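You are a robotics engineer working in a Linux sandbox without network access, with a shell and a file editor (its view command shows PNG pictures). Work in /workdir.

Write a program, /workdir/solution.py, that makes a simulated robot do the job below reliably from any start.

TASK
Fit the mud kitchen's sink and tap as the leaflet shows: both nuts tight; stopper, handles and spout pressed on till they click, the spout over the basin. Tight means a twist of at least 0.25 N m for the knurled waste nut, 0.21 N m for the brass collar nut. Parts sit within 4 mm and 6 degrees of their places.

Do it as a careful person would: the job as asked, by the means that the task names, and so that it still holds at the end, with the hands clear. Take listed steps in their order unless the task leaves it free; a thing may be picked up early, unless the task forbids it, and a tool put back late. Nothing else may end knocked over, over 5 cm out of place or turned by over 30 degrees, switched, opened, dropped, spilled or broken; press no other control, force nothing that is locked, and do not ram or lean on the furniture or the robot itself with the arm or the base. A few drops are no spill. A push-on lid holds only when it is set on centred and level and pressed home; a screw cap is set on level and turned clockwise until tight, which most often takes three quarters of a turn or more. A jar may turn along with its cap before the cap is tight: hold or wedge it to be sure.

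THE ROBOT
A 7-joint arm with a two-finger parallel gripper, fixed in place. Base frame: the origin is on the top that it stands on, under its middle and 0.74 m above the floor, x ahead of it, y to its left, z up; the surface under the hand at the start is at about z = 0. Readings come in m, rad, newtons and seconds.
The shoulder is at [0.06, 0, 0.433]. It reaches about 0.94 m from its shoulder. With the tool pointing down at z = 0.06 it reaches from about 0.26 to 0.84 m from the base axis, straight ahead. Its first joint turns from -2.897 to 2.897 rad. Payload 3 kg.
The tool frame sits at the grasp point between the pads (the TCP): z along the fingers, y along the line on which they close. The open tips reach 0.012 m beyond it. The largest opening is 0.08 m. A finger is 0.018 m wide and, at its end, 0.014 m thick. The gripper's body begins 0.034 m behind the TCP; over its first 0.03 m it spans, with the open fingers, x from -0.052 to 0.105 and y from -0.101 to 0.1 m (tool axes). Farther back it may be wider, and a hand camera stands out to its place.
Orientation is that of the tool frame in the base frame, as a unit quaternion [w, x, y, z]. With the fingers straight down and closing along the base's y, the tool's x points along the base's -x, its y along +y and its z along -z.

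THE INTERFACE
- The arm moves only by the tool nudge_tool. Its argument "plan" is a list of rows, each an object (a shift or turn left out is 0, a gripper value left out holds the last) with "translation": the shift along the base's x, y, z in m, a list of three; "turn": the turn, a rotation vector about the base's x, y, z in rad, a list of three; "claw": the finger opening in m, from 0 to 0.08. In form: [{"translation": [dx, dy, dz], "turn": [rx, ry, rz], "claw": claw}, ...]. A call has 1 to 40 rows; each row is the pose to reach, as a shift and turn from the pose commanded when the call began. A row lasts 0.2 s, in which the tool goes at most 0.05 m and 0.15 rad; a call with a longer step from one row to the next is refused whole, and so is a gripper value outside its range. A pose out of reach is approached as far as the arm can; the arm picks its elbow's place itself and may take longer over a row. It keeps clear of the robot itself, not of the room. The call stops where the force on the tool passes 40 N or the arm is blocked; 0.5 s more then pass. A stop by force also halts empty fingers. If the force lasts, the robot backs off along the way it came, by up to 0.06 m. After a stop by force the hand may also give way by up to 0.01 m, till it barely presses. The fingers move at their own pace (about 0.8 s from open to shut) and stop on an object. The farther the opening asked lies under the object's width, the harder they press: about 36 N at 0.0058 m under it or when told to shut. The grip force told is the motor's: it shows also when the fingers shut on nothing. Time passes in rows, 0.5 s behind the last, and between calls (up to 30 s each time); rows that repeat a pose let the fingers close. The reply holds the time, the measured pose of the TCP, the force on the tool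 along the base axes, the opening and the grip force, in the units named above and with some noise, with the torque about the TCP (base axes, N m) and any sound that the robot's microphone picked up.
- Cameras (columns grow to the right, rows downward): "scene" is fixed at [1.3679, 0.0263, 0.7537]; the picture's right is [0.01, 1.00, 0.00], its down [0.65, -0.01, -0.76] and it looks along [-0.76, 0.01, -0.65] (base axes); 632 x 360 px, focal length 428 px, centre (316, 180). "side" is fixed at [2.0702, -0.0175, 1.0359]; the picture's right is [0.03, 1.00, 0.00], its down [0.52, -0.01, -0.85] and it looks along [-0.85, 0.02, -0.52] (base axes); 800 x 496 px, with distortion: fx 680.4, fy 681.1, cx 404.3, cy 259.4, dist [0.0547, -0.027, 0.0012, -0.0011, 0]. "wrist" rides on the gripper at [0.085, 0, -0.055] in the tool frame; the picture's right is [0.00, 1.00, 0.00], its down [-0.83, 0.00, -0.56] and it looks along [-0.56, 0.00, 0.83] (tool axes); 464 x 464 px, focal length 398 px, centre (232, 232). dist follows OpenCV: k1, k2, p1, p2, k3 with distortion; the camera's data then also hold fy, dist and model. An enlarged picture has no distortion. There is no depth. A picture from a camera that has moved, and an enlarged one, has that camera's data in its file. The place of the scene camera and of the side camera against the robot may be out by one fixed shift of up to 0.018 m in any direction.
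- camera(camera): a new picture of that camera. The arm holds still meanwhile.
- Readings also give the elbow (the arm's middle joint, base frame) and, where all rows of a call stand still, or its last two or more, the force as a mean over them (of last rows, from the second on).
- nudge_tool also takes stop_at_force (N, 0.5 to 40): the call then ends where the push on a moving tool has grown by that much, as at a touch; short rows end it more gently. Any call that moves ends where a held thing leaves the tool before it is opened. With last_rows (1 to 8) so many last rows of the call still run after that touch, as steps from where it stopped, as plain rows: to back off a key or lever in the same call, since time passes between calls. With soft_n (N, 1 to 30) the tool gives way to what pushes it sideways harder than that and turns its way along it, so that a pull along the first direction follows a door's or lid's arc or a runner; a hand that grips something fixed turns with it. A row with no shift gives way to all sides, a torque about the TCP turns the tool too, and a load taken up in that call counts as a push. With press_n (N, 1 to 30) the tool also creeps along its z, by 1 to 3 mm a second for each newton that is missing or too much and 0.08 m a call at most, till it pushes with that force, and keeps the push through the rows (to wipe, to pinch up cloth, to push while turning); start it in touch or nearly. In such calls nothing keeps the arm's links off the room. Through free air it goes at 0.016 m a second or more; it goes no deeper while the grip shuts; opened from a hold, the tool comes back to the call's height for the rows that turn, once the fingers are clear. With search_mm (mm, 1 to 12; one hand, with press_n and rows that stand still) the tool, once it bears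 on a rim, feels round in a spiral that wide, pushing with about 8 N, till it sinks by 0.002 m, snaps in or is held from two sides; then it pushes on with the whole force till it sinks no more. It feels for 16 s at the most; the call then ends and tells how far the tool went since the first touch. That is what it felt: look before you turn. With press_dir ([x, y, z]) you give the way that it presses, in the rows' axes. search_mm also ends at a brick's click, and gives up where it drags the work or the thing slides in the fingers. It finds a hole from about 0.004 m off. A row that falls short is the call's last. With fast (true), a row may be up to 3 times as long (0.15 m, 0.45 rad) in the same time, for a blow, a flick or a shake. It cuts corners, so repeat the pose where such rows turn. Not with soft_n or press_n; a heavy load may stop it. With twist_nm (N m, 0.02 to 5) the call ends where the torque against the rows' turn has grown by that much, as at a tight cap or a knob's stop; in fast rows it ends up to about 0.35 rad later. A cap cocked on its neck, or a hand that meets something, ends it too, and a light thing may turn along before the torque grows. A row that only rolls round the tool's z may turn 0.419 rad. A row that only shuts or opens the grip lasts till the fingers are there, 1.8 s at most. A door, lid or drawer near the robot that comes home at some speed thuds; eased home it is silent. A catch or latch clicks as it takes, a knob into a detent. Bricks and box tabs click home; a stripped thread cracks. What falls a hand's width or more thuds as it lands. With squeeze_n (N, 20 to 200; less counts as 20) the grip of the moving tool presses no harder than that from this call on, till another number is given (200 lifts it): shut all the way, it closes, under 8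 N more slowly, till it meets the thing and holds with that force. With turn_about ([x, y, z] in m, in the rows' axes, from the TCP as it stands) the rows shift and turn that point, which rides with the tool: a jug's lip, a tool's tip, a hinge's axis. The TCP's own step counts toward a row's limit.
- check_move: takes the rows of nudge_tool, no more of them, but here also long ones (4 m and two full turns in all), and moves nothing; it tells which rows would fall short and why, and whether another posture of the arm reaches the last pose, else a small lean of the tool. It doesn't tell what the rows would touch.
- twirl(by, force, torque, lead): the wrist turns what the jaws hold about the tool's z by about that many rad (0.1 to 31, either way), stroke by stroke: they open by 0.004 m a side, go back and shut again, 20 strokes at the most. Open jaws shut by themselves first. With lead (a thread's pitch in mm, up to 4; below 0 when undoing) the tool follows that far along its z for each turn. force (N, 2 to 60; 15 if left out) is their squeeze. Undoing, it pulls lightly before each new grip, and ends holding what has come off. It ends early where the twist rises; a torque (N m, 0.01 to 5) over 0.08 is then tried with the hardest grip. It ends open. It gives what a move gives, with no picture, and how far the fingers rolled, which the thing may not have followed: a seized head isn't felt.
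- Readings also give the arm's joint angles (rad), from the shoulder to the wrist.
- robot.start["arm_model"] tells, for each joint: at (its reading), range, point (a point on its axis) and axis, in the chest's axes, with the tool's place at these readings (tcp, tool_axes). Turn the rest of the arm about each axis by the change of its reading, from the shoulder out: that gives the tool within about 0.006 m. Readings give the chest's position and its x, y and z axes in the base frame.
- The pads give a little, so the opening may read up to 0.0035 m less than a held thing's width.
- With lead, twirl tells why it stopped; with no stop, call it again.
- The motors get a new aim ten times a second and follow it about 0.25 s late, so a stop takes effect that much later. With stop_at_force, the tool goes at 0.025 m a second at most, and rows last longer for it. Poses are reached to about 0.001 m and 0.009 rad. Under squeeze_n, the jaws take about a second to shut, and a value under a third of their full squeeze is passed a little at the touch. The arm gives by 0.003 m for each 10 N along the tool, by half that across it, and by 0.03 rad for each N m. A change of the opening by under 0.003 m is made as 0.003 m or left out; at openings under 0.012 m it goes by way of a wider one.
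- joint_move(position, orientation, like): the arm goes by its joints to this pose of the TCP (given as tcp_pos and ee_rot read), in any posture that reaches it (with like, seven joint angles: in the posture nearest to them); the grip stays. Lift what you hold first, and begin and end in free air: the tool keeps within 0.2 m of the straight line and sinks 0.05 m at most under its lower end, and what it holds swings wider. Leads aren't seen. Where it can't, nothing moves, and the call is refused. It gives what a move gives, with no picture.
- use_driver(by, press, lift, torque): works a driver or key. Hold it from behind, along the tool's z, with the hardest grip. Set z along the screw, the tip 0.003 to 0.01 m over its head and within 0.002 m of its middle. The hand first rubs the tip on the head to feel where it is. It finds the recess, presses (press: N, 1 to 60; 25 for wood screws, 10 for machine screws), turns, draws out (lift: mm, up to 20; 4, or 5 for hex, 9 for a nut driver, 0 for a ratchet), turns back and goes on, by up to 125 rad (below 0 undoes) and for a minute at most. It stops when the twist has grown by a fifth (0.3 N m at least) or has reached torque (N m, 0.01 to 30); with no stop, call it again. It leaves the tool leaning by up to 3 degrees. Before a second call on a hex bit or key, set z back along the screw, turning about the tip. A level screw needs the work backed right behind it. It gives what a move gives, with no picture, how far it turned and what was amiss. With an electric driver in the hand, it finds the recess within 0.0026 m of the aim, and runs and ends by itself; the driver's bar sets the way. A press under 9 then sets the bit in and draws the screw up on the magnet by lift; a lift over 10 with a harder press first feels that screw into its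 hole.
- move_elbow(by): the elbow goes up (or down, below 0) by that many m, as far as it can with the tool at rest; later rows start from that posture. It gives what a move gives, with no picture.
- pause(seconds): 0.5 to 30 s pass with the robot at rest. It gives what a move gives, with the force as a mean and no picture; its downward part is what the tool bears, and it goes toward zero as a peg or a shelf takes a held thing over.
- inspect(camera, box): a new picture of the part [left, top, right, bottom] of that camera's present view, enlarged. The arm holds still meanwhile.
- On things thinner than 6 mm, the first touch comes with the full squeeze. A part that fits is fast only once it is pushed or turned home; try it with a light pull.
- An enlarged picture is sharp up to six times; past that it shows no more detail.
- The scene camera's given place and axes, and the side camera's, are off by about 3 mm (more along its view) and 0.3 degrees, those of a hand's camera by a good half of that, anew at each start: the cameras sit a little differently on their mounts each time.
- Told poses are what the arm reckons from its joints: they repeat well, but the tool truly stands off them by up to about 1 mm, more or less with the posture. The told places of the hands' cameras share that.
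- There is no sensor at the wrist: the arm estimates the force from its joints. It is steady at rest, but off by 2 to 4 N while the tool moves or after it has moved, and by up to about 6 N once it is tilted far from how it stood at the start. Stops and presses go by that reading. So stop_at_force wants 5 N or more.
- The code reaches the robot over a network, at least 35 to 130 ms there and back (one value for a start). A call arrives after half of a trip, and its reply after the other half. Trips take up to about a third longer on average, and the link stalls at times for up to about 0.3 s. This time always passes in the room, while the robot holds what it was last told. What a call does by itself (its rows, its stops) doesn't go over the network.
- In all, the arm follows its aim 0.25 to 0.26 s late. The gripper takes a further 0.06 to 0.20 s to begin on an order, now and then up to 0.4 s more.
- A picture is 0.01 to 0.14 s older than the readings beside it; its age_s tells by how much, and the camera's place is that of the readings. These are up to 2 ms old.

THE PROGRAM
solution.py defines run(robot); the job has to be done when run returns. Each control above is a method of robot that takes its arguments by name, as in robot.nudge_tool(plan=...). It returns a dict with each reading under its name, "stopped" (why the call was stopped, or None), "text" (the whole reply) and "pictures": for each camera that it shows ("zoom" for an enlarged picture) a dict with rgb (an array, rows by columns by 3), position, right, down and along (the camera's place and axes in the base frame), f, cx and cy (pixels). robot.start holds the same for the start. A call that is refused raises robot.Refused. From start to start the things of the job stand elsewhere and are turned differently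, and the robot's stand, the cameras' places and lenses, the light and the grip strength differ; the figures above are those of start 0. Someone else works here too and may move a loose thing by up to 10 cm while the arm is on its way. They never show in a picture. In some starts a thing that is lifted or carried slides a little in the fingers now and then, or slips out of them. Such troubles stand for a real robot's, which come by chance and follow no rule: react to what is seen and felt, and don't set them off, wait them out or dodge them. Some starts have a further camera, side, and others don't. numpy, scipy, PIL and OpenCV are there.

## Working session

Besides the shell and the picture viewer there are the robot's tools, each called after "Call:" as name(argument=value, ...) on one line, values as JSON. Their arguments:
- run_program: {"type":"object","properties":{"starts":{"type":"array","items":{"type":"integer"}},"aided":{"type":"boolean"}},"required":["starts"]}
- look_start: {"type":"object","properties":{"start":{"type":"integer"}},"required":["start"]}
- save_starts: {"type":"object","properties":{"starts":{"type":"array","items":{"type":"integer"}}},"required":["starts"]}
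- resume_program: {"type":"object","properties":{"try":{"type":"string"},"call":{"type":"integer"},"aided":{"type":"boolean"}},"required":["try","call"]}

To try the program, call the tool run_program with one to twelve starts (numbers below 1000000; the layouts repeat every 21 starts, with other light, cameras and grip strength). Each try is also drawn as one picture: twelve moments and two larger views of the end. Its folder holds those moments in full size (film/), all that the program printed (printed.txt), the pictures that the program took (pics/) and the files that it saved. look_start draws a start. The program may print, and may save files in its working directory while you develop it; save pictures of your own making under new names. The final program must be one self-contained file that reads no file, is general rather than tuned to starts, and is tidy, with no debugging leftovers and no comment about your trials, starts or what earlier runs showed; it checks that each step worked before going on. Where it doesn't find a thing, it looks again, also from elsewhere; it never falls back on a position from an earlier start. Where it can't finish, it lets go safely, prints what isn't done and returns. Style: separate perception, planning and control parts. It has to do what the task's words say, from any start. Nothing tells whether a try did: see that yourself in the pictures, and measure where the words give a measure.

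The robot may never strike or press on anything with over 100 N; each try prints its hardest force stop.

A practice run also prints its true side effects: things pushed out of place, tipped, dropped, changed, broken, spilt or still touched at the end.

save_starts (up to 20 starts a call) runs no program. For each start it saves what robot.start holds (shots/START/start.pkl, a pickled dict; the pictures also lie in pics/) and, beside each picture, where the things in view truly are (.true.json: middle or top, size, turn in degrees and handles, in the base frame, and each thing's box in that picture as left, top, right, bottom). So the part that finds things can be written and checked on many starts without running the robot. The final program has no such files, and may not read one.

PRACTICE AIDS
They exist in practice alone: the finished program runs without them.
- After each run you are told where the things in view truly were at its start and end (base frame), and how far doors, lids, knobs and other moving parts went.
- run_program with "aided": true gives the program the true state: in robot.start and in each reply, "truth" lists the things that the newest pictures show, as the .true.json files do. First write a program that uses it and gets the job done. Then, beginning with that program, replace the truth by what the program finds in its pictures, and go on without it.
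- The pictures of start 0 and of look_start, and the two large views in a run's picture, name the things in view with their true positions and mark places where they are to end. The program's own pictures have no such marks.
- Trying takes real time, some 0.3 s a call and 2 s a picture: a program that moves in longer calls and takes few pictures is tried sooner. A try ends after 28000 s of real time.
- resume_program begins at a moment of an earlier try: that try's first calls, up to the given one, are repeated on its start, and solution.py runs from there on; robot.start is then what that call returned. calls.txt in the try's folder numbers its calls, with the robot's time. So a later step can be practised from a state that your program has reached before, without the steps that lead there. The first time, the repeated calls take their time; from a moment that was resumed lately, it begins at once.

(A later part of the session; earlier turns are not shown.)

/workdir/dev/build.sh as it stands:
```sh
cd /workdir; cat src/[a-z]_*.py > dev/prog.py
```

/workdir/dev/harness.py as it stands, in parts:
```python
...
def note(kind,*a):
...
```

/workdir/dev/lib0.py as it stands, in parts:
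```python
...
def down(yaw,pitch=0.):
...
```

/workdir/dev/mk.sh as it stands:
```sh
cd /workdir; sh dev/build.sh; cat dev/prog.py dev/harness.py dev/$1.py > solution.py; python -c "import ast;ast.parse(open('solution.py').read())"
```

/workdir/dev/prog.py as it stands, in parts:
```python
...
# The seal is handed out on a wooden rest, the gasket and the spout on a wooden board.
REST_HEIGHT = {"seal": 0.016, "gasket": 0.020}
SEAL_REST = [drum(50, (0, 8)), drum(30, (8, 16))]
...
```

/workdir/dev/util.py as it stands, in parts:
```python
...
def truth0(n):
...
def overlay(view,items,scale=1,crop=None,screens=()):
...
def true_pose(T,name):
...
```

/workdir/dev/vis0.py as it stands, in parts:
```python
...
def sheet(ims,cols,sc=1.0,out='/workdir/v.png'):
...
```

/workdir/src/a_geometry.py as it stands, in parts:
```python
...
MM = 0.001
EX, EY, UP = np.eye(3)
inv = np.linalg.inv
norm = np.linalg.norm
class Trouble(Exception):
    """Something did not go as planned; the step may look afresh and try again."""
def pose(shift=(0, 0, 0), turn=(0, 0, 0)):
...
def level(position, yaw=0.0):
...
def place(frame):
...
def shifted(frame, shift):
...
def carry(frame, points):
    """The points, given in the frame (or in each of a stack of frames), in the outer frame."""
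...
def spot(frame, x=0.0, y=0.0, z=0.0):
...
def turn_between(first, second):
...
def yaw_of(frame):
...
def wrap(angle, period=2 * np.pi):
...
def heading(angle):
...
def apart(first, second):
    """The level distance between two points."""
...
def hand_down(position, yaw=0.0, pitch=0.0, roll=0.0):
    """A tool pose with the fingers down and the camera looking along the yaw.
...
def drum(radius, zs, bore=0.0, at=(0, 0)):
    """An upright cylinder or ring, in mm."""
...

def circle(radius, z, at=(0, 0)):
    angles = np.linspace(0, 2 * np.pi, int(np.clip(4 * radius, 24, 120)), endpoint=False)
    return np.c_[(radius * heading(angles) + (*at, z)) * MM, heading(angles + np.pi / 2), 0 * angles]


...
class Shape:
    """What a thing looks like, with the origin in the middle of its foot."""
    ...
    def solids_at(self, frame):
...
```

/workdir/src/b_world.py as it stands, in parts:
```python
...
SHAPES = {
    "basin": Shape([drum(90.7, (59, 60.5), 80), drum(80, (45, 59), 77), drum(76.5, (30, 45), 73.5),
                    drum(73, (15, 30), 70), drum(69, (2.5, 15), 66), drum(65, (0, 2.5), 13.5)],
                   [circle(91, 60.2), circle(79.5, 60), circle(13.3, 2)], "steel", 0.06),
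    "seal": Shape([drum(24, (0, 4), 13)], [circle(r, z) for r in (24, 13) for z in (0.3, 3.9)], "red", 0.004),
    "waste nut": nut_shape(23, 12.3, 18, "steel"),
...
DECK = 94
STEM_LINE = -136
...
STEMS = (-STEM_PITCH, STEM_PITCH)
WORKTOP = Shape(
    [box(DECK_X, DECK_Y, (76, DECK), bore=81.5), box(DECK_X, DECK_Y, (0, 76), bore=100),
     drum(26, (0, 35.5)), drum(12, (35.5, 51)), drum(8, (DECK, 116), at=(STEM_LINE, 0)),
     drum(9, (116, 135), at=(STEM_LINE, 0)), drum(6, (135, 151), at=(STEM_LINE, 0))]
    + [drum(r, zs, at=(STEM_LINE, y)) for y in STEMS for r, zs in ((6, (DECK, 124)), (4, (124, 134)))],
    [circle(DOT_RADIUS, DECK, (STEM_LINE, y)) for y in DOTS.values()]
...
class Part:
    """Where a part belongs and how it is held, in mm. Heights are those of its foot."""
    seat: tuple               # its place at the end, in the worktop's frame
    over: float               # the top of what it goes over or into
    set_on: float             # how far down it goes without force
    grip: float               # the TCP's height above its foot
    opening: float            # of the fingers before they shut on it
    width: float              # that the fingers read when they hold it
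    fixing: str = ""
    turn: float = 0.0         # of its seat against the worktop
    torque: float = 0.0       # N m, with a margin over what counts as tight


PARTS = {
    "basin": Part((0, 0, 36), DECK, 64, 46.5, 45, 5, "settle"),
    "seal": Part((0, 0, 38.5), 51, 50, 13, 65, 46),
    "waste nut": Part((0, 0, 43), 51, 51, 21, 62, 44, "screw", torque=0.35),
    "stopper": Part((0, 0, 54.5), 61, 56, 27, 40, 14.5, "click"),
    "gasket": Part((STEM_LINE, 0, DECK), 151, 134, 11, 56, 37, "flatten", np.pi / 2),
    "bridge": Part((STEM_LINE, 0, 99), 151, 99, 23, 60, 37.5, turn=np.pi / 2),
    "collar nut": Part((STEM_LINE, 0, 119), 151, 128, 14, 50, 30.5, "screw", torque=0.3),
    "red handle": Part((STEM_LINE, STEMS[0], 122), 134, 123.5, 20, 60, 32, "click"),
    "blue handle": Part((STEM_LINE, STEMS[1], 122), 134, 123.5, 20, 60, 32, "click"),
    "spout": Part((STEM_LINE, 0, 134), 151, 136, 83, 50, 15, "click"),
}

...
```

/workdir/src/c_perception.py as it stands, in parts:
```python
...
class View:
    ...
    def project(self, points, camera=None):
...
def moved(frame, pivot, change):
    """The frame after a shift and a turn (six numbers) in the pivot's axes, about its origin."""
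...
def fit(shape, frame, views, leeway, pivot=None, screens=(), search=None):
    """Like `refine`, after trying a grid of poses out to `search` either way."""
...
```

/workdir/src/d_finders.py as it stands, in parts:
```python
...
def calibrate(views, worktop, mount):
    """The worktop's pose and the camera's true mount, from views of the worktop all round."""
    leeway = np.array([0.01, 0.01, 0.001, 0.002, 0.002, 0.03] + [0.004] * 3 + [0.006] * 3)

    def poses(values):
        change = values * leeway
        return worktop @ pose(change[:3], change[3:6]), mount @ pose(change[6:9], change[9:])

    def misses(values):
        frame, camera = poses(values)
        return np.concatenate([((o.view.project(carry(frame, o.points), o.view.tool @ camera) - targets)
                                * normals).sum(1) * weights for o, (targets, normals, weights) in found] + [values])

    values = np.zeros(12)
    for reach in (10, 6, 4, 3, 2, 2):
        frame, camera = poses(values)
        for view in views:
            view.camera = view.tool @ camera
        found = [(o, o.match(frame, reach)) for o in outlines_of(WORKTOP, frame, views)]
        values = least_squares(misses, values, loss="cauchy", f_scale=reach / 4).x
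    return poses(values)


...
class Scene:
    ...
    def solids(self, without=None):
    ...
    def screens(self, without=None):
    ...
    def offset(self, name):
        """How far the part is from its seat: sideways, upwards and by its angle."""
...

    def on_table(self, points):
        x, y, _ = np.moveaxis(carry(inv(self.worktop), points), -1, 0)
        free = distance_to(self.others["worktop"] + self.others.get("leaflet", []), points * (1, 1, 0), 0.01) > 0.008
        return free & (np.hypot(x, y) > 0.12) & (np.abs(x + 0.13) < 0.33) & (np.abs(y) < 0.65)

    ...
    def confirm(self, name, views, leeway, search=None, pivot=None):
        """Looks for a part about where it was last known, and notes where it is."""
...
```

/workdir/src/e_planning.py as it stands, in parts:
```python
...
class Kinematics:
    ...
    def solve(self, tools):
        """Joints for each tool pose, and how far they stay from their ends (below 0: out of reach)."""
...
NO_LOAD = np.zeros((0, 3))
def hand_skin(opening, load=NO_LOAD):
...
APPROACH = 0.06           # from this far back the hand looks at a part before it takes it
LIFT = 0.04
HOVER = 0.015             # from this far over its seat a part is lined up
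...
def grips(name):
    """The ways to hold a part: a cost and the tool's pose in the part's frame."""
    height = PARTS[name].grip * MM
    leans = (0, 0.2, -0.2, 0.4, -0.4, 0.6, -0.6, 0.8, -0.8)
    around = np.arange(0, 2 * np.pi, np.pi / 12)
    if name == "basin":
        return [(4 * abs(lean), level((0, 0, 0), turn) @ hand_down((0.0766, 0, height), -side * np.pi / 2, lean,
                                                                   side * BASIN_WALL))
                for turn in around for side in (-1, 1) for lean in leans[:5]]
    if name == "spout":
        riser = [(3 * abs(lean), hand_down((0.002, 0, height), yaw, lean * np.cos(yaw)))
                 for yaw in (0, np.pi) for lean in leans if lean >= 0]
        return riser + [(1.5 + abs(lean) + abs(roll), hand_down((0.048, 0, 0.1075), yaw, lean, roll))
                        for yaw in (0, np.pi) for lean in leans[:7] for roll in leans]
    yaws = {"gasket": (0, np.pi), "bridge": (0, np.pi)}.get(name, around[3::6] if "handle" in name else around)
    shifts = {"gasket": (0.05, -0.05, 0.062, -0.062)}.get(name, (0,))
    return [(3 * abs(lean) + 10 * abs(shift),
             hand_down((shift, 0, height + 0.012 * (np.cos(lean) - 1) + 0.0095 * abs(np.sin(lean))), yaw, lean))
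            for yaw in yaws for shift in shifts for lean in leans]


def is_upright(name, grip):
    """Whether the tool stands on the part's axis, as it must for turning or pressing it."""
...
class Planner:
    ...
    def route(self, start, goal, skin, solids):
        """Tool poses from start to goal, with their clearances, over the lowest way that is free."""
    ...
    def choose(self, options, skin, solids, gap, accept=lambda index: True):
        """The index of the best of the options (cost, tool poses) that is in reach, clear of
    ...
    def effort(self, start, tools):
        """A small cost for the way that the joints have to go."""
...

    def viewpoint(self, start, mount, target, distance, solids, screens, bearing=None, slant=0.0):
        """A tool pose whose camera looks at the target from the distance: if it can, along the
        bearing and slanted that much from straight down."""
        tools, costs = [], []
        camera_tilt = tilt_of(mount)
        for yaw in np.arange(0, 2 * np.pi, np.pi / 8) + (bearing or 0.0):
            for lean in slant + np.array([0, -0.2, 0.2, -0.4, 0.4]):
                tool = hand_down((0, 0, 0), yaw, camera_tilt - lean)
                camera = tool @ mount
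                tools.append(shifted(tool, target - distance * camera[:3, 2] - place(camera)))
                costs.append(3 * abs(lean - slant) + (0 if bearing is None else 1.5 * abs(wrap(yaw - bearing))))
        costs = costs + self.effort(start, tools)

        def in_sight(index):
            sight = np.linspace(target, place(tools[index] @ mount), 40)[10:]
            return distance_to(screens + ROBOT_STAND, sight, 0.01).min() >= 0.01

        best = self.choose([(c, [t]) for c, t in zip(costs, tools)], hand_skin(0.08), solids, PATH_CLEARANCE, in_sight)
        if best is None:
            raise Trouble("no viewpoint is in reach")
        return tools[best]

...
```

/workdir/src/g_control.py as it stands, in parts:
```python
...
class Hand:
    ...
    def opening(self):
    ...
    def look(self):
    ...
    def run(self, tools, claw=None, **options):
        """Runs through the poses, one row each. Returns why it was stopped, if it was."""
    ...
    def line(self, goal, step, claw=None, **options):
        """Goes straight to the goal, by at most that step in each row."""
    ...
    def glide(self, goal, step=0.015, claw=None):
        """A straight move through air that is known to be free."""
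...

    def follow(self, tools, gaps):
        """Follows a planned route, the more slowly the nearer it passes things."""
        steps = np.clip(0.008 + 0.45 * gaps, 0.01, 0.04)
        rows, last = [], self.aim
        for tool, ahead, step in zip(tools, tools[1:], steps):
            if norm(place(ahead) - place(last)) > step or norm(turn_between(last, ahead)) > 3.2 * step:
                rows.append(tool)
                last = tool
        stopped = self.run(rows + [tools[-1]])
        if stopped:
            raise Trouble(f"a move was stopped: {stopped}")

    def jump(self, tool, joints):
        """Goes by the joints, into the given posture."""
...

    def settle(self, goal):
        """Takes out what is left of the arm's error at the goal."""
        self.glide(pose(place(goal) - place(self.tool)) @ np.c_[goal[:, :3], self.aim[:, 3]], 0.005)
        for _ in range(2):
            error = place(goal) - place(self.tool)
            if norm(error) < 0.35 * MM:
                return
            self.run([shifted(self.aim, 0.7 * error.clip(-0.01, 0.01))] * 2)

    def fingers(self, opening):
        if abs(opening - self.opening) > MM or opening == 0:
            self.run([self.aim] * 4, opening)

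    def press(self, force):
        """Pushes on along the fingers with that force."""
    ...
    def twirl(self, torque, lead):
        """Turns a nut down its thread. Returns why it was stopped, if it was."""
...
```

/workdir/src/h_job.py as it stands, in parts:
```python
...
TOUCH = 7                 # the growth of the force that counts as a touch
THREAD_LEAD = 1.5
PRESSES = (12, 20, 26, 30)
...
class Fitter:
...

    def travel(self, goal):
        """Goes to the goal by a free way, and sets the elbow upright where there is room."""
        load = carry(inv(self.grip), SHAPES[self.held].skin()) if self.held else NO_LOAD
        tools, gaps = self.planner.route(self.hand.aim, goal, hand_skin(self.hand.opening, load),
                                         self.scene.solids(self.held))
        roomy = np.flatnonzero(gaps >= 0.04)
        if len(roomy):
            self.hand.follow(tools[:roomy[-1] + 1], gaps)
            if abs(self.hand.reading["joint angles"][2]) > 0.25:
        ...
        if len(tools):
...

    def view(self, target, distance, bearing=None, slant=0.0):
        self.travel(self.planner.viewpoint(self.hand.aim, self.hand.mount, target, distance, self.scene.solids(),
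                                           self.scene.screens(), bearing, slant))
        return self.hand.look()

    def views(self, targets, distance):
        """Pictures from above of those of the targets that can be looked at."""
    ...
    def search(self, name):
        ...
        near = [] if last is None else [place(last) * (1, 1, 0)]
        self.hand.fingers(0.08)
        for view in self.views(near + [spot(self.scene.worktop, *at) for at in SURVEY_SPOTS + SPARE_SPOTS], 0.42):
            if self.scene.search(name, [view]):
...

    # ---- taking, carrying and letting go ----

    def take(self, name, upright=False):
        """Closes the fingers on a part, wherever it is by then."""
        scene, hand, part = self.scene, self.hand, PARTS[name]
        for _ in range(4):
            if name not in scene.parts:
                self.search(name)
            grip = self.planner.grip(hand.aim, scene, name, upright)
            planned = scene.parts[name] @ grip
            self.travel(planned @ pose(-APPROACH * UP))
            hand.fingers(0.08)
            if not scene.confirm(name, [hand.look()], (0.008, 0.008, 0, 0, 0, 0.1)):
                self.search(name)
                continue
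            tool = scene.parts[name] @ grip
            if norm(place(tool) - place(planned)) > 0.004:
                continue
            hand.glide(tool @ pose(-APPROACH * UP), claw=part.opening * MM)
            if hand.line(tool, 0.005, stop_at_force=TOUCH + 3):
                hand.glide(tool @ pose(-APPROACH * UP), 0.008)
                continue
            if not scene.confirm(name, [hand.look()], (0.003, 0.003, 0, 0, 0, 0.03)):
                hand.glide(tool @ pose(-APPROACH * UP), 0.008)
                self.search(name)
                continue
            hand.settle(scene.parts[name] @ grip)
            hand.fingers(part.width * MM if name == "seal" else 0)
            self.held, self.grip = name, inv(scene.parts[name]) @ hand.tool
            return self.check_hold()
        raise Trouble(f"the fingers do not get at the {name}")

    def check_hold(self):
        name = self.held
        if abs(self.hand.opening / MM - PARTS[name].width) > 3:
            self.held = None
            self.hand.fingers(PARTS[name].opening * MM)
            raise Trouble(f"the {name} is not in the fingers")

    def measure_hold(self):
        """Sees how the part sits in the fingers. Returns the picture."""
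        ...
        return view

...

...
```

View /workdir/v.png

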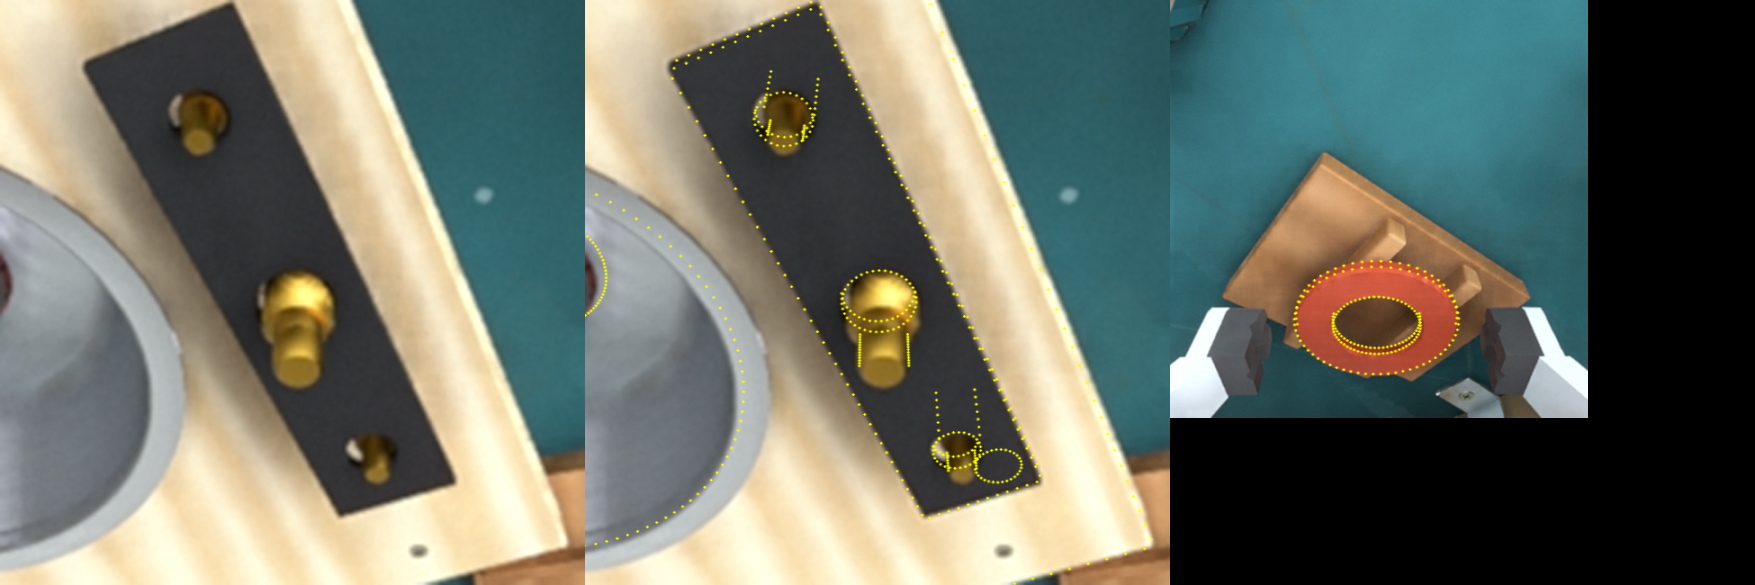

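```bash
cd /workdir; for r in 021 022 023; do echo "# $r"; cut -c1-170 runs/${r}_start6/say.txt | head -24; done
```

```text
# 021
    0.162 [0.3 0.4] [0. 0.] [2.7, 1.4, 1.8] None
    0.158 [0.4 0.4] [-0.1 -0.2] [1.6, 0.9, 1.0] None
    0.154 [-0.1 -0.3] [-0.3 -0.4] [1.2, 1.1, 0.3] None
    0.15 [0.1 0. ] [-0.3 -0.3] [1.2, 0.6, 0.2] None
    0.146 [0.2 0. ] [-0.3 -0.3] [0.4, 1.5, 2.1] None
    0.142 [-0.1 -0.2] [-0.4 -0.3] [-0.1, 1.5, -1.7] STOP
{'name': 'black tap gasket', 'centre': [0.298, -0.35, 0.136], 'size': [0.16, 0.038, 0.005], 'yaw': 90.0, 'tilt': 1, 'foot_top_z': [0.132, 0.14]}
go [ 297.6 -393.2  144.9] e [0. 0. 0.] r [0 0 0] F [0.1, 1.3, 1.0] M [-0.28, -0.13, 0.07] w 0.0548 0.0
{'name': 'black tap gasket', 'centre': [0.298, -0.35, 0.136], 'size': [0.16, 0.038, 0.005], 'yaw': 90.0, 'tilt': 1, 'foot_top_z': [0.132, 0.14]}
go [ 297.8 -392.9  245.4] e [0.2 0.3 0.5] r [0 0 0] F [1.6, 1.4, -0.4] M [-0.16, 0.04, 0.01] w 0.0548 0.1
{'name': 'black tap gasket', 'centre': [0.298, -0.35, 0.136], 'size': [0.16, 0.038, 0.005], 'yaw': 90.0, 'tilt': 1, 'foot_top_z': [0.132, 0.14]}
jm [396.5   9.7 220.4] e [ 0.5 -0.3  0.4] r [-1 -1 -1] F [0.2, 0.0, 0.4] M [0.02, -0.05, 0.03] w 0.0548 0.1
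go [396.4  10.1  24. ] e [0.4 0.1 0. ] r [ 0  0 -1] F [3.1, 2.4, 1.9] M [-0.29, 0.3, 0.07] w 0.0599 0.0
go [396.4  10.2  24. ] e [0.4 0.2 0. ] r [ 0  0 -1] F [1.7, 2.3, 2.8] M [-0.08, 0.18, 0.03] w 0.0377 30.9
go [396.    9.9 160.3] e [ 0.  -0.1  0.3] r [ 0  0 -1] F [2.4, 1.6, -0.6] M [-0.12, 0.16, -0.07] w 0.0377 30.7
{'name': 'chrome tap bridge', 'centre': [0.396, 0.01, 0.146], 'size': [0.16, 0.038, 0.02], 'yaw': 95.0, 'tilt': 0, 'foot_top_z': [0.136, 0.156]}
go [395.7  10.1 220.2] e [-0.3  0.1  0.2] r [ 0  0 -1] F [2.0, 1.3, -0.9] M [-0.14, 0.1, -0.01] w 0.0377 30.6
go [ 297.5 -350.4  219.7] e [-0.2  0.  -0.3] r [-4 -1 -3] F [1.1, 1.0, -0.6] M [-0.13, 0.06, 0.0] w 0.0377 30.9
go [ 297.4 -350.3  187.5] e [-0.3  0.1 -0.5] r [-4 -1 -3] F [1.7, 1.9, -0.6] M [-0.26, -0.03, 0.11] w 0.0377 30.8
{'name': 'chrome tap bridge', 'centre': [0.298, -0.351, 0.173], 'size': [0.16, 0.038, 0.02], 'yaw': 90.0, 'tilt': 0, 'foot_top_z': [0.163, 0.184]}
    0.178 [-0.4 -0.5] [0. 0.] [2.4, 0.6, 0.2] None
    0.173 [0.6 0.7] [0.2 0.3] [1.0, 0.0, 0.2] None
    0.16799999999999998 [0.3 0.1] [-0.1 -0.1] [1.0, 1.2, 0.6] None
    0.16299999999999998 [ 0.  -0.3] [-0.2 -0.1] [0.9, 0.7, 1.5] None
# 022
go [ 297.7 -392.1  151.2] e [ 0.3  0.4 -0.8] r [ 3 -3  0] F [2.2, 1.2, 0.9] M [-0.27, 0.2, 0.08] w 0.037 31.0
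(0, 0) [0.5 0.5] [  0.3   0.  145.1] False [0.0, 0.3, -2.8] [-0.29, -0.04, 0.13] [0.132, 0.14]
(0.4, 0) [-0.3  0. ] [ -0.3  -0.3 144. ] False [2.4, 1.7, 1.7] [-0.21, 0.15, 0.12] [0.131, 0.141]
(-0.4, 0) [-0.5  0.3] [-2.000e-01  1.000e-01  1.439e+02] False [1.5, 1.3, 1.0] [-0.2, 0.09, 0.04] [0.13, 0.14]
(0, 0.4) [0.4 0.8] [1.000e-01 2.000e-01 1.437e+02] False [2.1, -0.1, 0.4] [-0.06, 0.03, 0.08] [0.13, 0.14]
(0, -0.4) [-0.3 -0.3] [  0.2  -0.5 143.5] False [2.3, 0.5, 1.3] [-0.08, 0.18, 0.09] [0.13, 0.141]
(0.8, 0) [0.8 0.3] [9.000e-01 1.000e-01 1.442e+02] False [1.3, -0.5, 1.3] [-0.11, 0.07, 0.06] [0.131, 0.141]
(-0.8, 0) [-1.   0.2] [ -0.4  -0.2 143.7] False [1.9, 0.8, 2.2] [-0.03, 0.12, 0.11] [0.13, 0.141]
(0, 0.8) [-0.7  1.1] [-1.000e-01  6.000e-01  1.439e+02] False [0.8, -0.1, 0.2] [-0.29, -0.09, 0.04] [0.13, 0.141]
(0, -0.8) [-0.3 -1.4] [  0.2  -0.5 143.6] False [1.9, 0.6, 1.8] [-0.08, 0.07, 0.06] [0.13, 0.141]
(1.2, 0) [0.7 0.8] [  0.4  -0.3 143.5] False [1.4, 0.0, 0.6] [-0.12, 0.08, 0.11] [0.13, 0.141]
(-1.2, 0) [-1.8  0.2] [-7.000e-01 -1.000e-01  1.435e+02] False [2.8, 0.8, 3.2] [-0.01, 0.11, -0.02] [0.13, 0.141]
(0, 1.2) [0.4 0.8] [ -0.4   0.6 144.1] False [1.8, 0.0, 1.2] [-0.15, 0.03, 0.0] [0.13, 0.142]
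# 023
go [ 298.  -350.4  220. ] e [0.3 0.  0. ] r [-4  4  2] F [0.8, 0.5, 1.5] M [-0.13, -0.04, 0.01] w 0.04 0.1
go [ 297.6 -350.2  159.5] e [-0.1  0.2 -0.5] r [-4  4 -2] F [1.6, 0.0, 1.1] M [-0.01, 0.26, 0.03] w 0.04 0.1
152 [ 297.7 -349.9  151.5] [1.7, 1.2, 1.1] [0.133, 0.139] [0.298, -0.35, 0.136] None
150 [ 297.9 -350.1  150.5] [1.2, 1.4, 3.9] [0.133, 0.139] [0.298, -0.35, 0.136] None
148 [ 297.9 -350.1  150.1] [0.7, 3.3, 10.2] [0.133, 0.138] [0.298, -0.35, 0.136] None
146 [ 297.9 -350.   148.7] [0.5, 3.8, 10.8] [0.131, 0.137] [0.298, -0.351, 0.134] None
144 [ 298.  -350.2  146.6] [0.6, 3.5, 10.7] [0.129, 0.134] [0.298, -0.351, 0.132] None
142 [ 298.2 -350.3  144.8] [0.2, 3.1, 11.2] [0.127, 0.133] [0.298, -0.351, 0.13] None
140 [ 298.1 -350.2  142.5] [0.8, 3.6, 11.5] [0.125, 0.131] [0.298, -0.351, 0.128] None
138 [ 297.6 -350.2  140.3] [0.9, 3.3, 11.4] [0.123, 0.129] [0.298, -0.351, 0.126] None
136 [ 297.7 -350.2  138.8] [1.7, 3.5, 11.3] [0.121, 0.127] [0.298, -0.351, 0.124] None
134 [ 297.8 -350.   136.8] [1.7, 3.8, 10.6] [0.119, 0.125] [0.298, -0.351, 0.122] None
132 [ 297.6 -350.2  135. ] [1.8, 3.5, 10.6] [0.117, 0.123] [0.298, -0.351, 0.12] None
130 [ 297.7 -350.2  132.6] [1.5, 2.5, 9.7] [0.11, 0.123] [0.298, -0.351, 0.117] None
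128 [ 298.  -350.1  131. ] [1.0, 4.2, 12.0] [0.106, 0.123] [0.298, -0.351, 0.114] None
126 [ 298.2 -349.9  127.9] [1.5, 4.0, 8.6] [0.102, 0.12] [0.298, -0.351, 0.111] None
124 [ 298.  -350.2  126.9] [0.6, 4.6, 10.6] [0.101, 0.119] [0.298, -0.351, 0.11] None
122 [ 297.9 -349.8  124.3] [0.3, 4.1, 9.8] [0.099, 0.116] [0.298, -0.351, 0.107] None
120 [ 298.  -350.1  122.6] [-0.7, 5.0, 10.9] [0.097, 0.115] [0.298, -0.351, 0.106] None
118 [ 298.2 -350.   120.6] [-0.4, 4.7, 9.5] [0.095, 0.112] [0.298, -0.351, 0.103] None
go [ 297.5 -350.7  217.9] e [-0.2 -0.3 -0.1] r [-4  2 -2] F [2.0, 0.9, 1.5] M [-0.15, 0.05, -0.07] w 0.04 0.0
```

```bash
cd /workdir; python - <<'E'
def sub(f,a,b,n=1):
    s=open(f).read(); assert a in s,(f,a); open(f,'w').write(s.replace(a,b) if n==0 else s.replace(a,b,n))
def between(f,a,b,new):
    s=open(f).read(); i=s.index(a); j=s.index(b,i) if b else len(s); open(f,'w').write(s[:i]+new+s[j:])
A,B,C,D,E,G,H=['/workdir/src/'+x for x in ('a_geometry.py','b_world.py','c_perception.py','d_finders.py','e_planning.py','g_control.py','h_job.py')]
open('/workdir/dev/ed.py','w').write('''def sub(f,a,b,n=1):
    s=open(f).read(); assert a in s,(f,a); open(f,'w').write(s.replace(a,b) if n==0 else s.replace(a,b,n))
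def between(f,a,b,new):
    s=open(f).read(); i=s.index(a); j=s.index(b,i) if b else len(s); open(f,'w').write(s[:i]+new+s[j:])
A,B,C,D,E,G,H=['/workdir/src/'+x for x in ('a_geometry.py','b_world.py','c_perception.py','d_finders.py','e_planning.py','g_control.py','h_job.py')]
''')
sub(A,"def circle(radius, z, at=(0, 0)):","def circle(radius, z, at=(0, 0), tube=0.0):")
sub(A,"heading(angles + np.pi / 2), 0 * angles]","heading(angles + np.pi / 2), 0 * angles + tube * MM]")
sub(B,'''Shape([drum(24, (0, 4), 13)], [circle(r, z) for r in (24, 13) for z in (0.3, 3.9)], "red", 0.004)''','''Shape([drum(23, (0.4, 3.6), 14)], [circle(r, 1.5, tube=1.6) for r in (22.6, 14.6)], "red", 0.004)''')
between(B,'    over: float ','PARTS = {','''    over: float               # the top of what it goes over or into
    entry: float              # where the close fit begins
    set_on: float             # how far down it goes without force
    grip: float               # the TCP's height above its foot
    opening: float            # of the fingers before they shut on it
    width: float              # that the fingers read when they hold it
    fixing: str = "release"
    turn: float = 0.0         # of its seat against the worktop
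    torque: float = 0.0       # N m, with a margin over what counts as tight


''')
between(B,'PARTS = {','}\n','''PARTS = {
    "basin": Part((0, 0, 36), DECK, 66, 64, 46.5, 45, 4.5, "drop"),
    "seal": Part((0, 0, 38.5), 51, 51, 50, 13, 65, 46.5, "drop"),
    "waste nut": Part((0, 0, 43), 51, 52, 51, 21, 62, 44, "screw", torque=0.35),
    "stopper": Part((0, 0, 54), 61, 61, 55.5, 27, 40, 14.5, "click"),
    "gasket": Part((STEM_LINE, 0, DECK), 151, 135, 134, 12, 56, 37, "flatten", np.pi / 2),
    "bridge": Part((STEM_LINE, 0, 99), 151, 135, 99, 23, 60, 37.5, turn=np.pi / 2),
    "collar nut": Part((STEM_LINE, 0, 119), 151, 135, 128, 14, 50, 30.5, "screw", torque=0.3),
    "red handle": Part((STEM_LINE, STEMS[0], 122), 134, 134, 123.5, 20, 60, 32, "click"),
    "blue handle": Part((STEM_LINE, STEMS[1], 122), 134, 134, 123.5, 20, 60, 32, "click"),
    "spout": Part((STEM_LINE, 0, 134), 151, 151, 136, 83, 50, 15, "click"),
''')
sub(B,', "drop")',')',0)
sub(D,'''    def on_table(self, points):''','''    def is_set_on(self, name):
        if name not in self.parts:
            return False
        aside, above, angle = self.offset(name)
        return aside < 4 * MM and above < (PARTS[name].set_on - PARTS[name].seat[2] + 3) * MM and angle < 0.15

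    def is_home(self, name):
        """The seal may still sit up its tube; the nut takes it down."""
        aside, above, angle = self.offset(name)
        return self.is_set_on(name) and (name == "seal" or above < 3 * MM and angle < 0.07)

    def on_table(self, points):''')
between(G,'    def settle(','    def fingers(','''    def lower(self, goal, stages, force):
        """Goes down to the goal in stages, taking out the arm's sideways error after each.
        Returns why it was stopped, if it was."""
        error = np.zeros(6)
        for height in np.linspace(self.aim[2, 3], goal[2, 3], stages + 1)[1:]:
            stage = shifted(goal, (height - goal[2, 3]) * UP)
            stopped = self.line(moved(stage, pose(place(stage)), error), 0.004, stop_at_force=force)
            if stopped:
                return stopped
            error += 0.6 * np.r_[(place(stage) - place(self.tool)) * (1, 1, 0), turn_between(self.tool, stage)]
        return None

    def sink(self, depth, force, step=0.004):
        """Goes straight down by the depth, or until the force grows by that much."""
        return self.line(shifted(self.aim, -depth * UP), step, stop_at_force=force)

    def rise(self, height):
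        self.glide(shifted(self.aim, height * UP), 0.008)

''')
sub(E,'''    shifts = {"gasket": (0.05, -0.05, 0.062, -0.062)}.get(name, (0,))''','''    shifts = {"gasket": (0, 0.05, -0.05, 0.062, -0.062)}.get(name, (0,))''')
between(H,'    # ---- taking, carrying',None,'''    # ---- taking, carrying and letting go ----

    def take(self, name, upright=False):
        """Closes the fingers on a part, wherever it is by then."""
        scene, hand, part = self.scene, self.hand, PARTS[name]
        for _ in range(4):
            if name not in scene.parts:
                self.search(name)
            loose = np.array([0, 0, 0.002, 0.03, 0.03, 0]) * (scene.parts[name][2, 3] > 0.03)
            grip = self.planner.grip(hand.aim, scene, name, upright)
            planned = scene.parts[name] @ grip
            self.travel(planned @ pose(-APPROACH * UP), part.opening * MM)
            if not scene.confirm(name, [hand.look()], loose + (0.006, 0.006, 0, 0, 0, 0.08)):
                self.search(name)
                continue
            tool = scene.parts[name] @ grip
            if norm(place(tool) - place(planned)) > 0.004:
                continue
            hand.glide(tool @ pose(-0.04 * UP), 0.01)
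            stopped = hand.line(tool, 0.005, stop_at_force=TOUCH + 3)
            if stopped or not scene.confirm(name, [hand.look()], loose + (0.002, 0.002, 0, 0, 0, 0.02)):
                hand.glide(tool @ pose(-APPROACH * UP), 0.008)
                continue
            if apart(place(scene.parts[name] @ grip), place(hand.tool)) > 1.2 * MM:
                hand.glide(scene.parts[name] @ grip, 0.004)
            hand.fingers(part.width * MM if name == "seal" else 0)
            self.held, self.grip = name, inv(scene.parts[name]) @ hand.tool
            return self.check_hold()
        raise Trouble(f"the fingers do not get at the {name}")

    def check_hold(self):
        name = self.held
        if abs(self.hand.opening / MM - PARTS[name].width) > 3:
            self.held = None
            self.hand.fingers(PARTS[name].opening * MM)
            raise Trouble(f"the {name} is not in the fingers")

    def measure_hold(self):
        """Sees how the part sits in the fingers."""
        self.check_hold()
        name, view = self.held, self.hand.look()
        self.scene.parts[name] = view.tool @ inv(self.grip)
        if name == "seal":
            leeway = search = (0.003, 0.001, 0, 0, 0, 0)          # it squashes, so its size tells no depth
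        else:
            leeway, search = (0.003, 0.001, 0.003, 0.02, 0.06, 0.02), (0.005, 0, 0.005, 0, 0.12, 0)
        if not self.scene.confirm(name, [view], leeway, search, view.tool):
            raise Trouble(f"the {name} is not seen in the fingers")
        self.grip = inv(self.scene.parts[name]) @ view.tool

    def release(self, name):
        """Opens the fingers, if they hold the part, and draws them back."""
        if self.held:
            self.held, self.scene.parts[name] = None, self.hand.tool @ inv(self.grip)
            if self.hand.opening < (PARTS[name].width + 10) * MM:
                self.hand.fingers(min(PARTS[name].opening, PARTS[name].width + 30) * MM)
            self.hand.glide(self.hand.aim @ pose(-0.05 * UP), 0.01)

    def height(self):
        """Of the held part's foot over the table, in mm."""
        return (inv(self.scene.worktop) @ self.hand.tool @ inv(self.grip))[2, 3] / MM

    def set_on(self, name):
        """Carries the held part over its seat, lines it up and lowers it until it rests."""
        scene, hand, part = self.scene, self.hand, PARTS[name]
        seat = self.planner.seat(hand.aim, scene, name, self.grip)
        if seat is None:
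            raise Trouble(f"the {name} cannot be brought to its seat in this grip")

        def tool_at(height):
            return shifted(seat, (height - part.set_on) * MM * UP) @ self.grip

        self.travel(tool_at(part.over + HOVER / MM))
        self.measure_hold()
        if not hand.lower(tool_at(part.entry + 1.5), 4, TOUCH):
            hand.sink((self.height() - part.set_on + (0 if name == "seal" else 4)) * MM, TOUCH)
        scene.parts[name] = hand.tool @ inv(self.grip)
        note("set on", name, self.height(), place(inv(seat) @ scene.parts[name]) / MM)
        if self.height() > part.set_on + 3:
            raise Trouble(f"the {name} does not go onto its seat")

    # ---- fixing ----

    def hold_upright(self, name):
        """Holds a part that is set on with the tool on its axis, true to its seat."""
        if self.held and is_upright(name, self.grip):
            return
        self.release(name)
        self.take(name, upright=True)
        seat = self.scene.seat(name, self.height())
        period = SHAPES[name].period
        turn = yaw_of(inv(seat) @ self.scene.parts[name])
        self.hand.glide(seat @ level((0, 0, 0), turn - wrap(turn, period) if period else turn) @ self.grip, 0.002)

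    def screw(self, name):
        part = PARTS[name]
        self.hold_upright(name)
        self.hand.press(10)
        for _ in range(6):
            stopped = self.hand.twirl(part.torque, THREAD_LEAD)
            if stopped:
                break
        height = self.height()
        note("screwed", name, height, stopped)
        self.release(name)
        if "torque asked" not in str(stopped) or height > part.seat[2] + 2.5:
            raise Trouble(f"the {name} is not tight")

    def click(self, name):
        self.hold_upright(name)
        clicks = self.hand.clicks
        for force in PRESSES:
            self.hand.press(force)
            if self.hand.clicks > clicks:
                break
        note("clicked", name, self.height(), force, self.hand.clicks - clicks)
        self.hand.run([self.hand.aim])
        self.release(name)
        if self.hand.clicks == clicks:
            raise Trouble(f"the {name} has not clicked")

    def flatten(self, name):
        """Pushes the gasket down: held by its middle past the stems' shoulders, then with the
        fingertips on either side."""
        scene, hand = self.scene, self.hand
        if scene.offset(name)[1] > 0.016:
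            self.hold_upright(name)
            hand.sink((self.height() - 108) * MM, 22, 0.003)
            note("pushed", self.height())
            self.release(name)
            if scene.offset(name)[1] > 0.022:
                raise Trouble("the gasket sticks on the stems")
        self.release(name)
        for along in (0.034, -0.034):
            tools = [scene.seat(name) @ hand_down((along, 0, 0.055), yaw) for yaw in (0, np.pi)]
            self.travel(self.planner.nearest(hand.aim, tools, hand_skin(0.004), scene.solids(name)), 0.004)
            hand.sink(0.043, 16, 0.003)
            note("flatten", hand.tool[2, 3])
            hand.rise(0.04)
        scene.parts[name] = scene.seat(name)

    # ---- the steps ----

    def inspect(self, name):
        """Looks how a part sits on its seat."""
        part, scene = PARTS[name], self.scene
        seat = scene.seat(name, (part.seat[2] + part.set_on) / 2)
        distance = 0.3 if name in ("basin", "gasket", "bridge", "spout") else 0.2
        view = self.view(spot(seat, z=SHAPES[name].top / 2), distance, slant=0.6)
        scene.parts[name] = seat
        rise = ((part.set_on - part.seat[2]) / 2 + 3) * MM
        if not scene.confirm(name, [view], (0.003, 0.003, 0.004, 0.05, 0.05, 0.05), (0.003, 0.003, rise, 0, 0, 0)):
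            del scene.parts[name]
            raise Trouble(f"the {name} is not seen on its seat")
        note("inspect", name, scene.offset(name))

    def install(self, name):
        if not self.held and not self.scene.is_set_on(name):
            self.take(name)
            self.hand.rise(LIFT)
            if name == "basin":
                self.grip = droop(self.grip)
            self.measure_hold()
        if self.held:
            self.set_on(name)
        getattr(self, PARTS[name].fixing)(name)
        self.inspect(name)
        if not self.scene.is_home(name):
            raise Trouble(f"the {name} is not home")


def droop(grip):
    side = np.sign(place(grip) @ grip[:3, 1])
    return grip @ pose(turn=(side * 0.087, 0, 0))
''')
between(H,'    def travel(','    def view(','''    def travel(self, goal, opening=None):
        """Goes to the goal by a free way. Where there is room it sets the elbow upright and
        changes the opening."""
        hand = self.hand
        load = carry(inv(self.grip), SHAPES[self.held].skin()) if self.held else NO_LOAD
        skin = hand_skin(hand.opening, load if opening is None else hand_skin(opening))
        tools, gaps = self.planner.route(hand.aim, goal, skin, self.scene.solids(self.held))
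        roomy = np.flatnonzero(gaps >= 0.04)
        if len(roomy):
            hand.follow(tools[:roomy[-1] + 1], gaps, opening)
            if abs(hand.reading["joint angles"][2]) > 0.25:
                hand.jump(hand.aim, self.planner.arm.solve([hand.aim])[0][0])
            tools, gaps = tools[roomy[-1] + 1:], gaps[roomy[-1] + 1:]
        if len(tools):
            hand.follow(tools, gaps, opening)
        if opening is not None:
            hand.fingers(opening)

''')
sub(H,"self.scene.screens(), bearing, slant))","self.scene.screens(), bearing, slant), 0.08)")
sub(H,"        self.hand.fingers(0.08)\n        for view in","        for view in")
sub(G,"def follow(self, tools, gaps):","def follow(self, tools, gaps, claw=None):")
sub(G,"self.run(rows + [tools[-1]])","self.run(rows + [tools[-1]], claw)")
sub(E,'''    def viewpoint(''','''    def nearest(self, start, tools, skin, solids):
        """Of like tool poses, the one that suits the arm best."""
        best = self.choose([(effort, [tool]) for effort, tool in zip(self.effort(start, tools), tools)], skin, solids, 0)
        if best is None:
            raise Trouble("a place is out of reach")
        return tools[best]

    def viewpoint(''')
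E
cat > dev/p7.py <<'E'
from util import *
N=pickle.load(open('/workdir/runs/031_start6/notes.pkl','rb')); W,M=[e for e in N if e[1]=='calib'][0][2:]
Vs={v.n:v for v in views(31,6,M)}; sh=SHAPES['seal']; ims=[]
T=level((0.2884,-0.5908,0.0155))
for c in (76,80):
    F,s=fit(sh,T,[Vs[c]],[.003,.003,0,0,0,0]); print(c,s,place(F)*1e3, place(fit(sh,T,[Vs[c]],[.003,.003,.003,0,0,0])[0])*1e3)
ims.append(overlay(Vs[80],[(sh,F)],1,(Vs[80].project(place(F)),120)))
hold=inv(Vs[80].tool)@F; print(place(hold)*1e3)
for c in (86,90,93):
    v=Vs[c]; F,s=fit(sh,v.tool@hold,[v],[.003,.001,0,0,0,0],v.tool); print(c,s,place(inv(v.tool)@F)*1e3)
ims.append(overlay(v,[(sh,F)],1,(v.project(place(F)),120)))
v=Vs[102];F,s=fit(sh,W@level((0,0,.044)),[v],(0.003, 0.003, 0.004, 0.05, 0.05, 0),search=(.003,.003,.009,0,0,0),screens=WORKTOP.solids_at(W)); print(s,place(inv(W)@F)*1e3)
ims.append(overlay(v,[(sh,F)],1,(v.project(place(F)),120)))
sheet(ims,3,0.8)
E
sh dev/mk.sh r1; cd dev; python p7.py
```

```text
76 0.8355519172600694 [ 288.95 -590.2    15.5 ] [ 288.48 -590.86   17.18]
80 0.6508096422310218 [ 289.98 -589.06   15.5 ] [ 287.68 -591.93   17.32]
[-1.92  0.29 13.09]
86 0.5520898012485197 [-2.96 -0.03 13.09]
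90 0.6872550119216506 [-2.24  0.56 13.09]
93 0.6797451715772874 [-2.2   0.55 13.09]
0.8291287481615783 [-1.76 -3.66 51.07]
```

View /workdir/v.png

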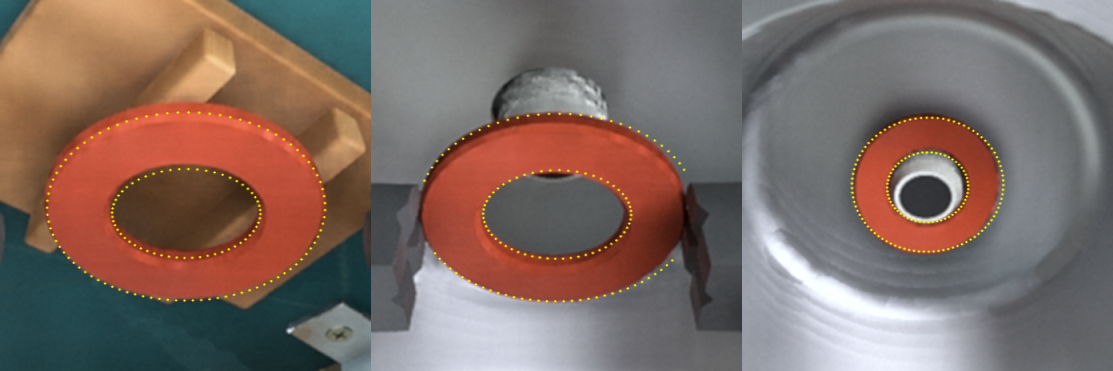

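```bash
cd /workdir/dev; cat > p7.py <<'E'
from util import *
N=pickle.load(open('/workdir/runs/031_start6/notes.pkl','rb')); W,M=[e for e in N if e[1]=='calib'][0][2:]
Vs={v.n:v for v in views(31,6,M)}
V0=views(30,0,np.load('mount0.npy')); T0=true_pose(truth0(0),'seal')
for R,I in ((24,13),(23.6,13),(23.3,13),(23.3,12.7),(23,12.7)):
    sh=Shape([drum(R-.1, (0, 4), I+.1)], [circle(r, z) for r in (R, I) for z in (0.2, 3.8)], "red", 0.004)
    print(R,I)
    T=level((0.2884,-0.5908,0.0155))
    for v,T in [(Vs[76],T),(Vs[80],T),(V0[16],T0),(V0[18],T0),(Vs[102],W@level((0,0,.044)))]:
        F,s=fit(sh,T,[v],[.003,.003,.005,0,0,0],search=(.003,.003,.009,0,0,0),screens=WORKTOP.solids_at(W)); print('  %.2f'%s,(place(F)-place(T)*(1,1,0))*1e3,end='')
    print()
E
python p7.py
```

```text
24 13
  0.80 [ 0.37  0.38 15.16]  0.66 [ 0.16 -0.03 14.89]  0.81 [ 0.58 -0.16 15.29]  0.77 [ 0.37 -0.55 15.44]  0.73 [-0.73 -2.11 43.26]
23.6 13
  0.82 [-0.67 -0.64 17.37]  0.62 [-0.97 -1.15 16.25]  0.77 [ 0.6  -0.16 16.23]  0.71 [ 3.06 -1.27 18.25]  0.72 [-1.38 -3.52 45.64]
23.3 13
  0.81 [-1.38 -1.35 19.01]  0.61 [-1.66 -1.86 17.13]  0.74 [ 0.66 -0.74 21.34]  0.67 [ 1.45 -1.15 17.28]  0.70 [-1.66 -3.36 44.84]
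23.3 12.7
  0.79 [-1.52 -1.49 19.02]  0.65 [-1.69 -1.84 16.95]  0.82 [ 0.57 -0.19 21.39]  0.71 [ 3.93 -1.51 18.85]  0.71 [-1.73 -4.03 46.25]
23 12.7
  0.81 [-2.29 -2.25 20.71]  0.60 [-1.55 -1.33 17.36]  0.76 [ 0.59 -0.15 21.65]  0.66 [ 3.3  -1.62 19.13]  0.73 [-2.23 -4.72 47.64]
```

```bash
cd /workdir/dev; python - <<'E'
from ed import *
sub(B,'''Shape([drum(23, (0.4, 3.6), 14)], [circle(r, 1.5, tube=1.6) for r in (22.6, 14.6)], "red", 0.004)''','''Shape([drum(23.9, (0, 4), 13.1)], [circle(r, z) for r in (24, 13) for z in (0.2, 3.8)], "red", 0.004)''')
sub(A,"def circle(radius, z, at=(0, 0), tube=0.0):","def circle(radius, z, at=(0, 0)):")
sub(A,"heading(angles + np.pi / 2), 0 * angles + tube * MM]","heading(angles + np.pi / 2), 0 * angles]")
sub(B,'"seal": 0.016,','"seal": 0.0154,')
sub(B,'51, 51, 50, 13, 65, 46.5','51, 51, 50, 13.5, 65, 46.5')
sub(H,"leeway = search = (0.003, 0.001, 0, 0, 0, 0) ","leeway = search = (0.003, 0.0003, 0, 0, 0, 0) ")
E
sh mk.sh r1
```

```text
(no output)
```

Call:
run_program(starts=[6,0])

```text
start 6: the program ran to its end; ended at 79 s after 45 calls; force stops 0; side effects: sk bowl is still touched; picture: runs/032_start6/film.png
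truly, at the start (base frame, m): small steel basin middle [0.474, -0.654, 0.031], turned 86.0 degrees; red waste seal middle [0.289, -0.59, 0.018], turned 98.0 degrees; black tap gasket middle [0.292, -0.055, 0.023], turned 82.0 degrees; chrome tap bridge middle [0.396, 0.01, 0.01], turned 95.0 degrees; knurled waste nut middle [0.259, -0.696, 0.009], turned 88.0 degrees; black sink stopper middle [0.333, -0.673, 0.015], turned 124.0 degrees; brass collar nut middle [0.517, -0.129, 0.007], turned 101.0 degrees; red tap handle middle [0.483, -0.052, 0.013], turned 47.0 degrees; blue tap handle middle [0.524, 0.028, 0.013], turned 120.0 degrees; swan neck spout middle [0.252, 0.01, 0.069], turned -8.0 degrees; leaflet middle [0.065, -0.417, 0.133], turned 100.0 degrees; ribbed seal rest middle [0.289, -0.59, 0.008], turned 98.0 degrees
truly, at the end (base frame, m): small steel basin middle [0.468, -0.659, 0.064], turned 82.0 degrees; red waste seal middle [0.289, -0.59, 0.018], turned 98.0 degrees; black tap gasket middle [0.292, -0.055, 0.023], turned 82.0 degrees; chrome tap bridge middle [0.396, 0.01, 0.01], turned 95.0 degrees; knurled waste nut middle [0.259, -0.696, 0.009], turned 88.0 degrees; black sink stopper middle [0.333, -0.673, 0.015], turned 124.0 degrees; brass collar nut middle [0.517, -0.129, 0.007], turned 101.0 degrees; red tap handle middle [0.483, -0.052, 0.013], turned 47.0 degrees; blue tap handle middle [0.524, 0.028, 0.013], turned 120.0 degrees; swan neck spout middle [0.252, 0.01, 0.069], turned -8.0 degrees; ribbed seal rest middle [0.289, -0.59, 0.008], turned 98.0 degrees; leaflet middle [0.065, -0.417, 0.133], turned 100.0 degrees

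start 0: the program ran to its end; ended at 74 s after 41 calls; force stops 0; side effects: sk bowl is still touched; picture: runs/032_start0/film.png
truly, at the start (base frame, m): small steel basin middle [0.781, -0.14, 0.031], turned 110.0 degrees; red waste seal middle [0.585, -0.215, 0.018], turned 102.0 degrees; black tap gasket middle [0.225, 0.234, 0.023], turned 144.0 degrees; chrome tap bridge middle [0.345, 0.259, 0.01], turned 130.0 degrees; knurled waste nut middle [0.656, -0.338, 0.009], turned 125.0 degrees; black sink stopper middle [0.641, -0.425, 0.015], turned 119.0 degrees; brass collar nut middle [0.462, 0.253, 0.007], turned 104.0 degrees; red tap handle middle [0.438, 0.324, 0.013], turned 130.0 degrees; blue tap handle middle [0.285, 0.379, 0.013], turned 152.0 degrees; swan neck spout middle [0.149, 0.23, 0.069], turned 54.0 degrees; tap parts board middle [0.197, 0.229, 0.015], turned 144.0 degrees
truly, at the end (base frame, m): small steel basin middle [0.78, -0.146, 0.063], turned 108.0 degrees; red waste seal middle [0.585, -0.215, 0.018], turned 102.0 degrees; black tap gasket middle [0.225, 0.234, 0.023], turned 144.0 degrees; chrome tap bridge middle [0.345, 0.259, 0.01], turned 130.0 degrees; knurled waste nut middle [0.656, -0.338, 0.009], turned 125.0 degrees; black sink stopper middle [0.641, -0.425, 0.015], turned 119.0 degrees; brass collar nut middle [0.462, 0.253, 0.007], turned 104.0 degrees; red tap handle middle [0.438, 0.324, 0.013], turned 130.0 degrees; blue tap handle middle [0.285, 0.379, 0.013], turned 152.0 degrees; swan neck spout middle [0.149, 0.23, 0.069], turned 54.0 degrees; ribbed seal rest middle [0.585, -0.215, 0.008], turned 102.0 degrees; leaflet middle [0.343, -0.255, 0.133], turned 146.0 degrees
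```

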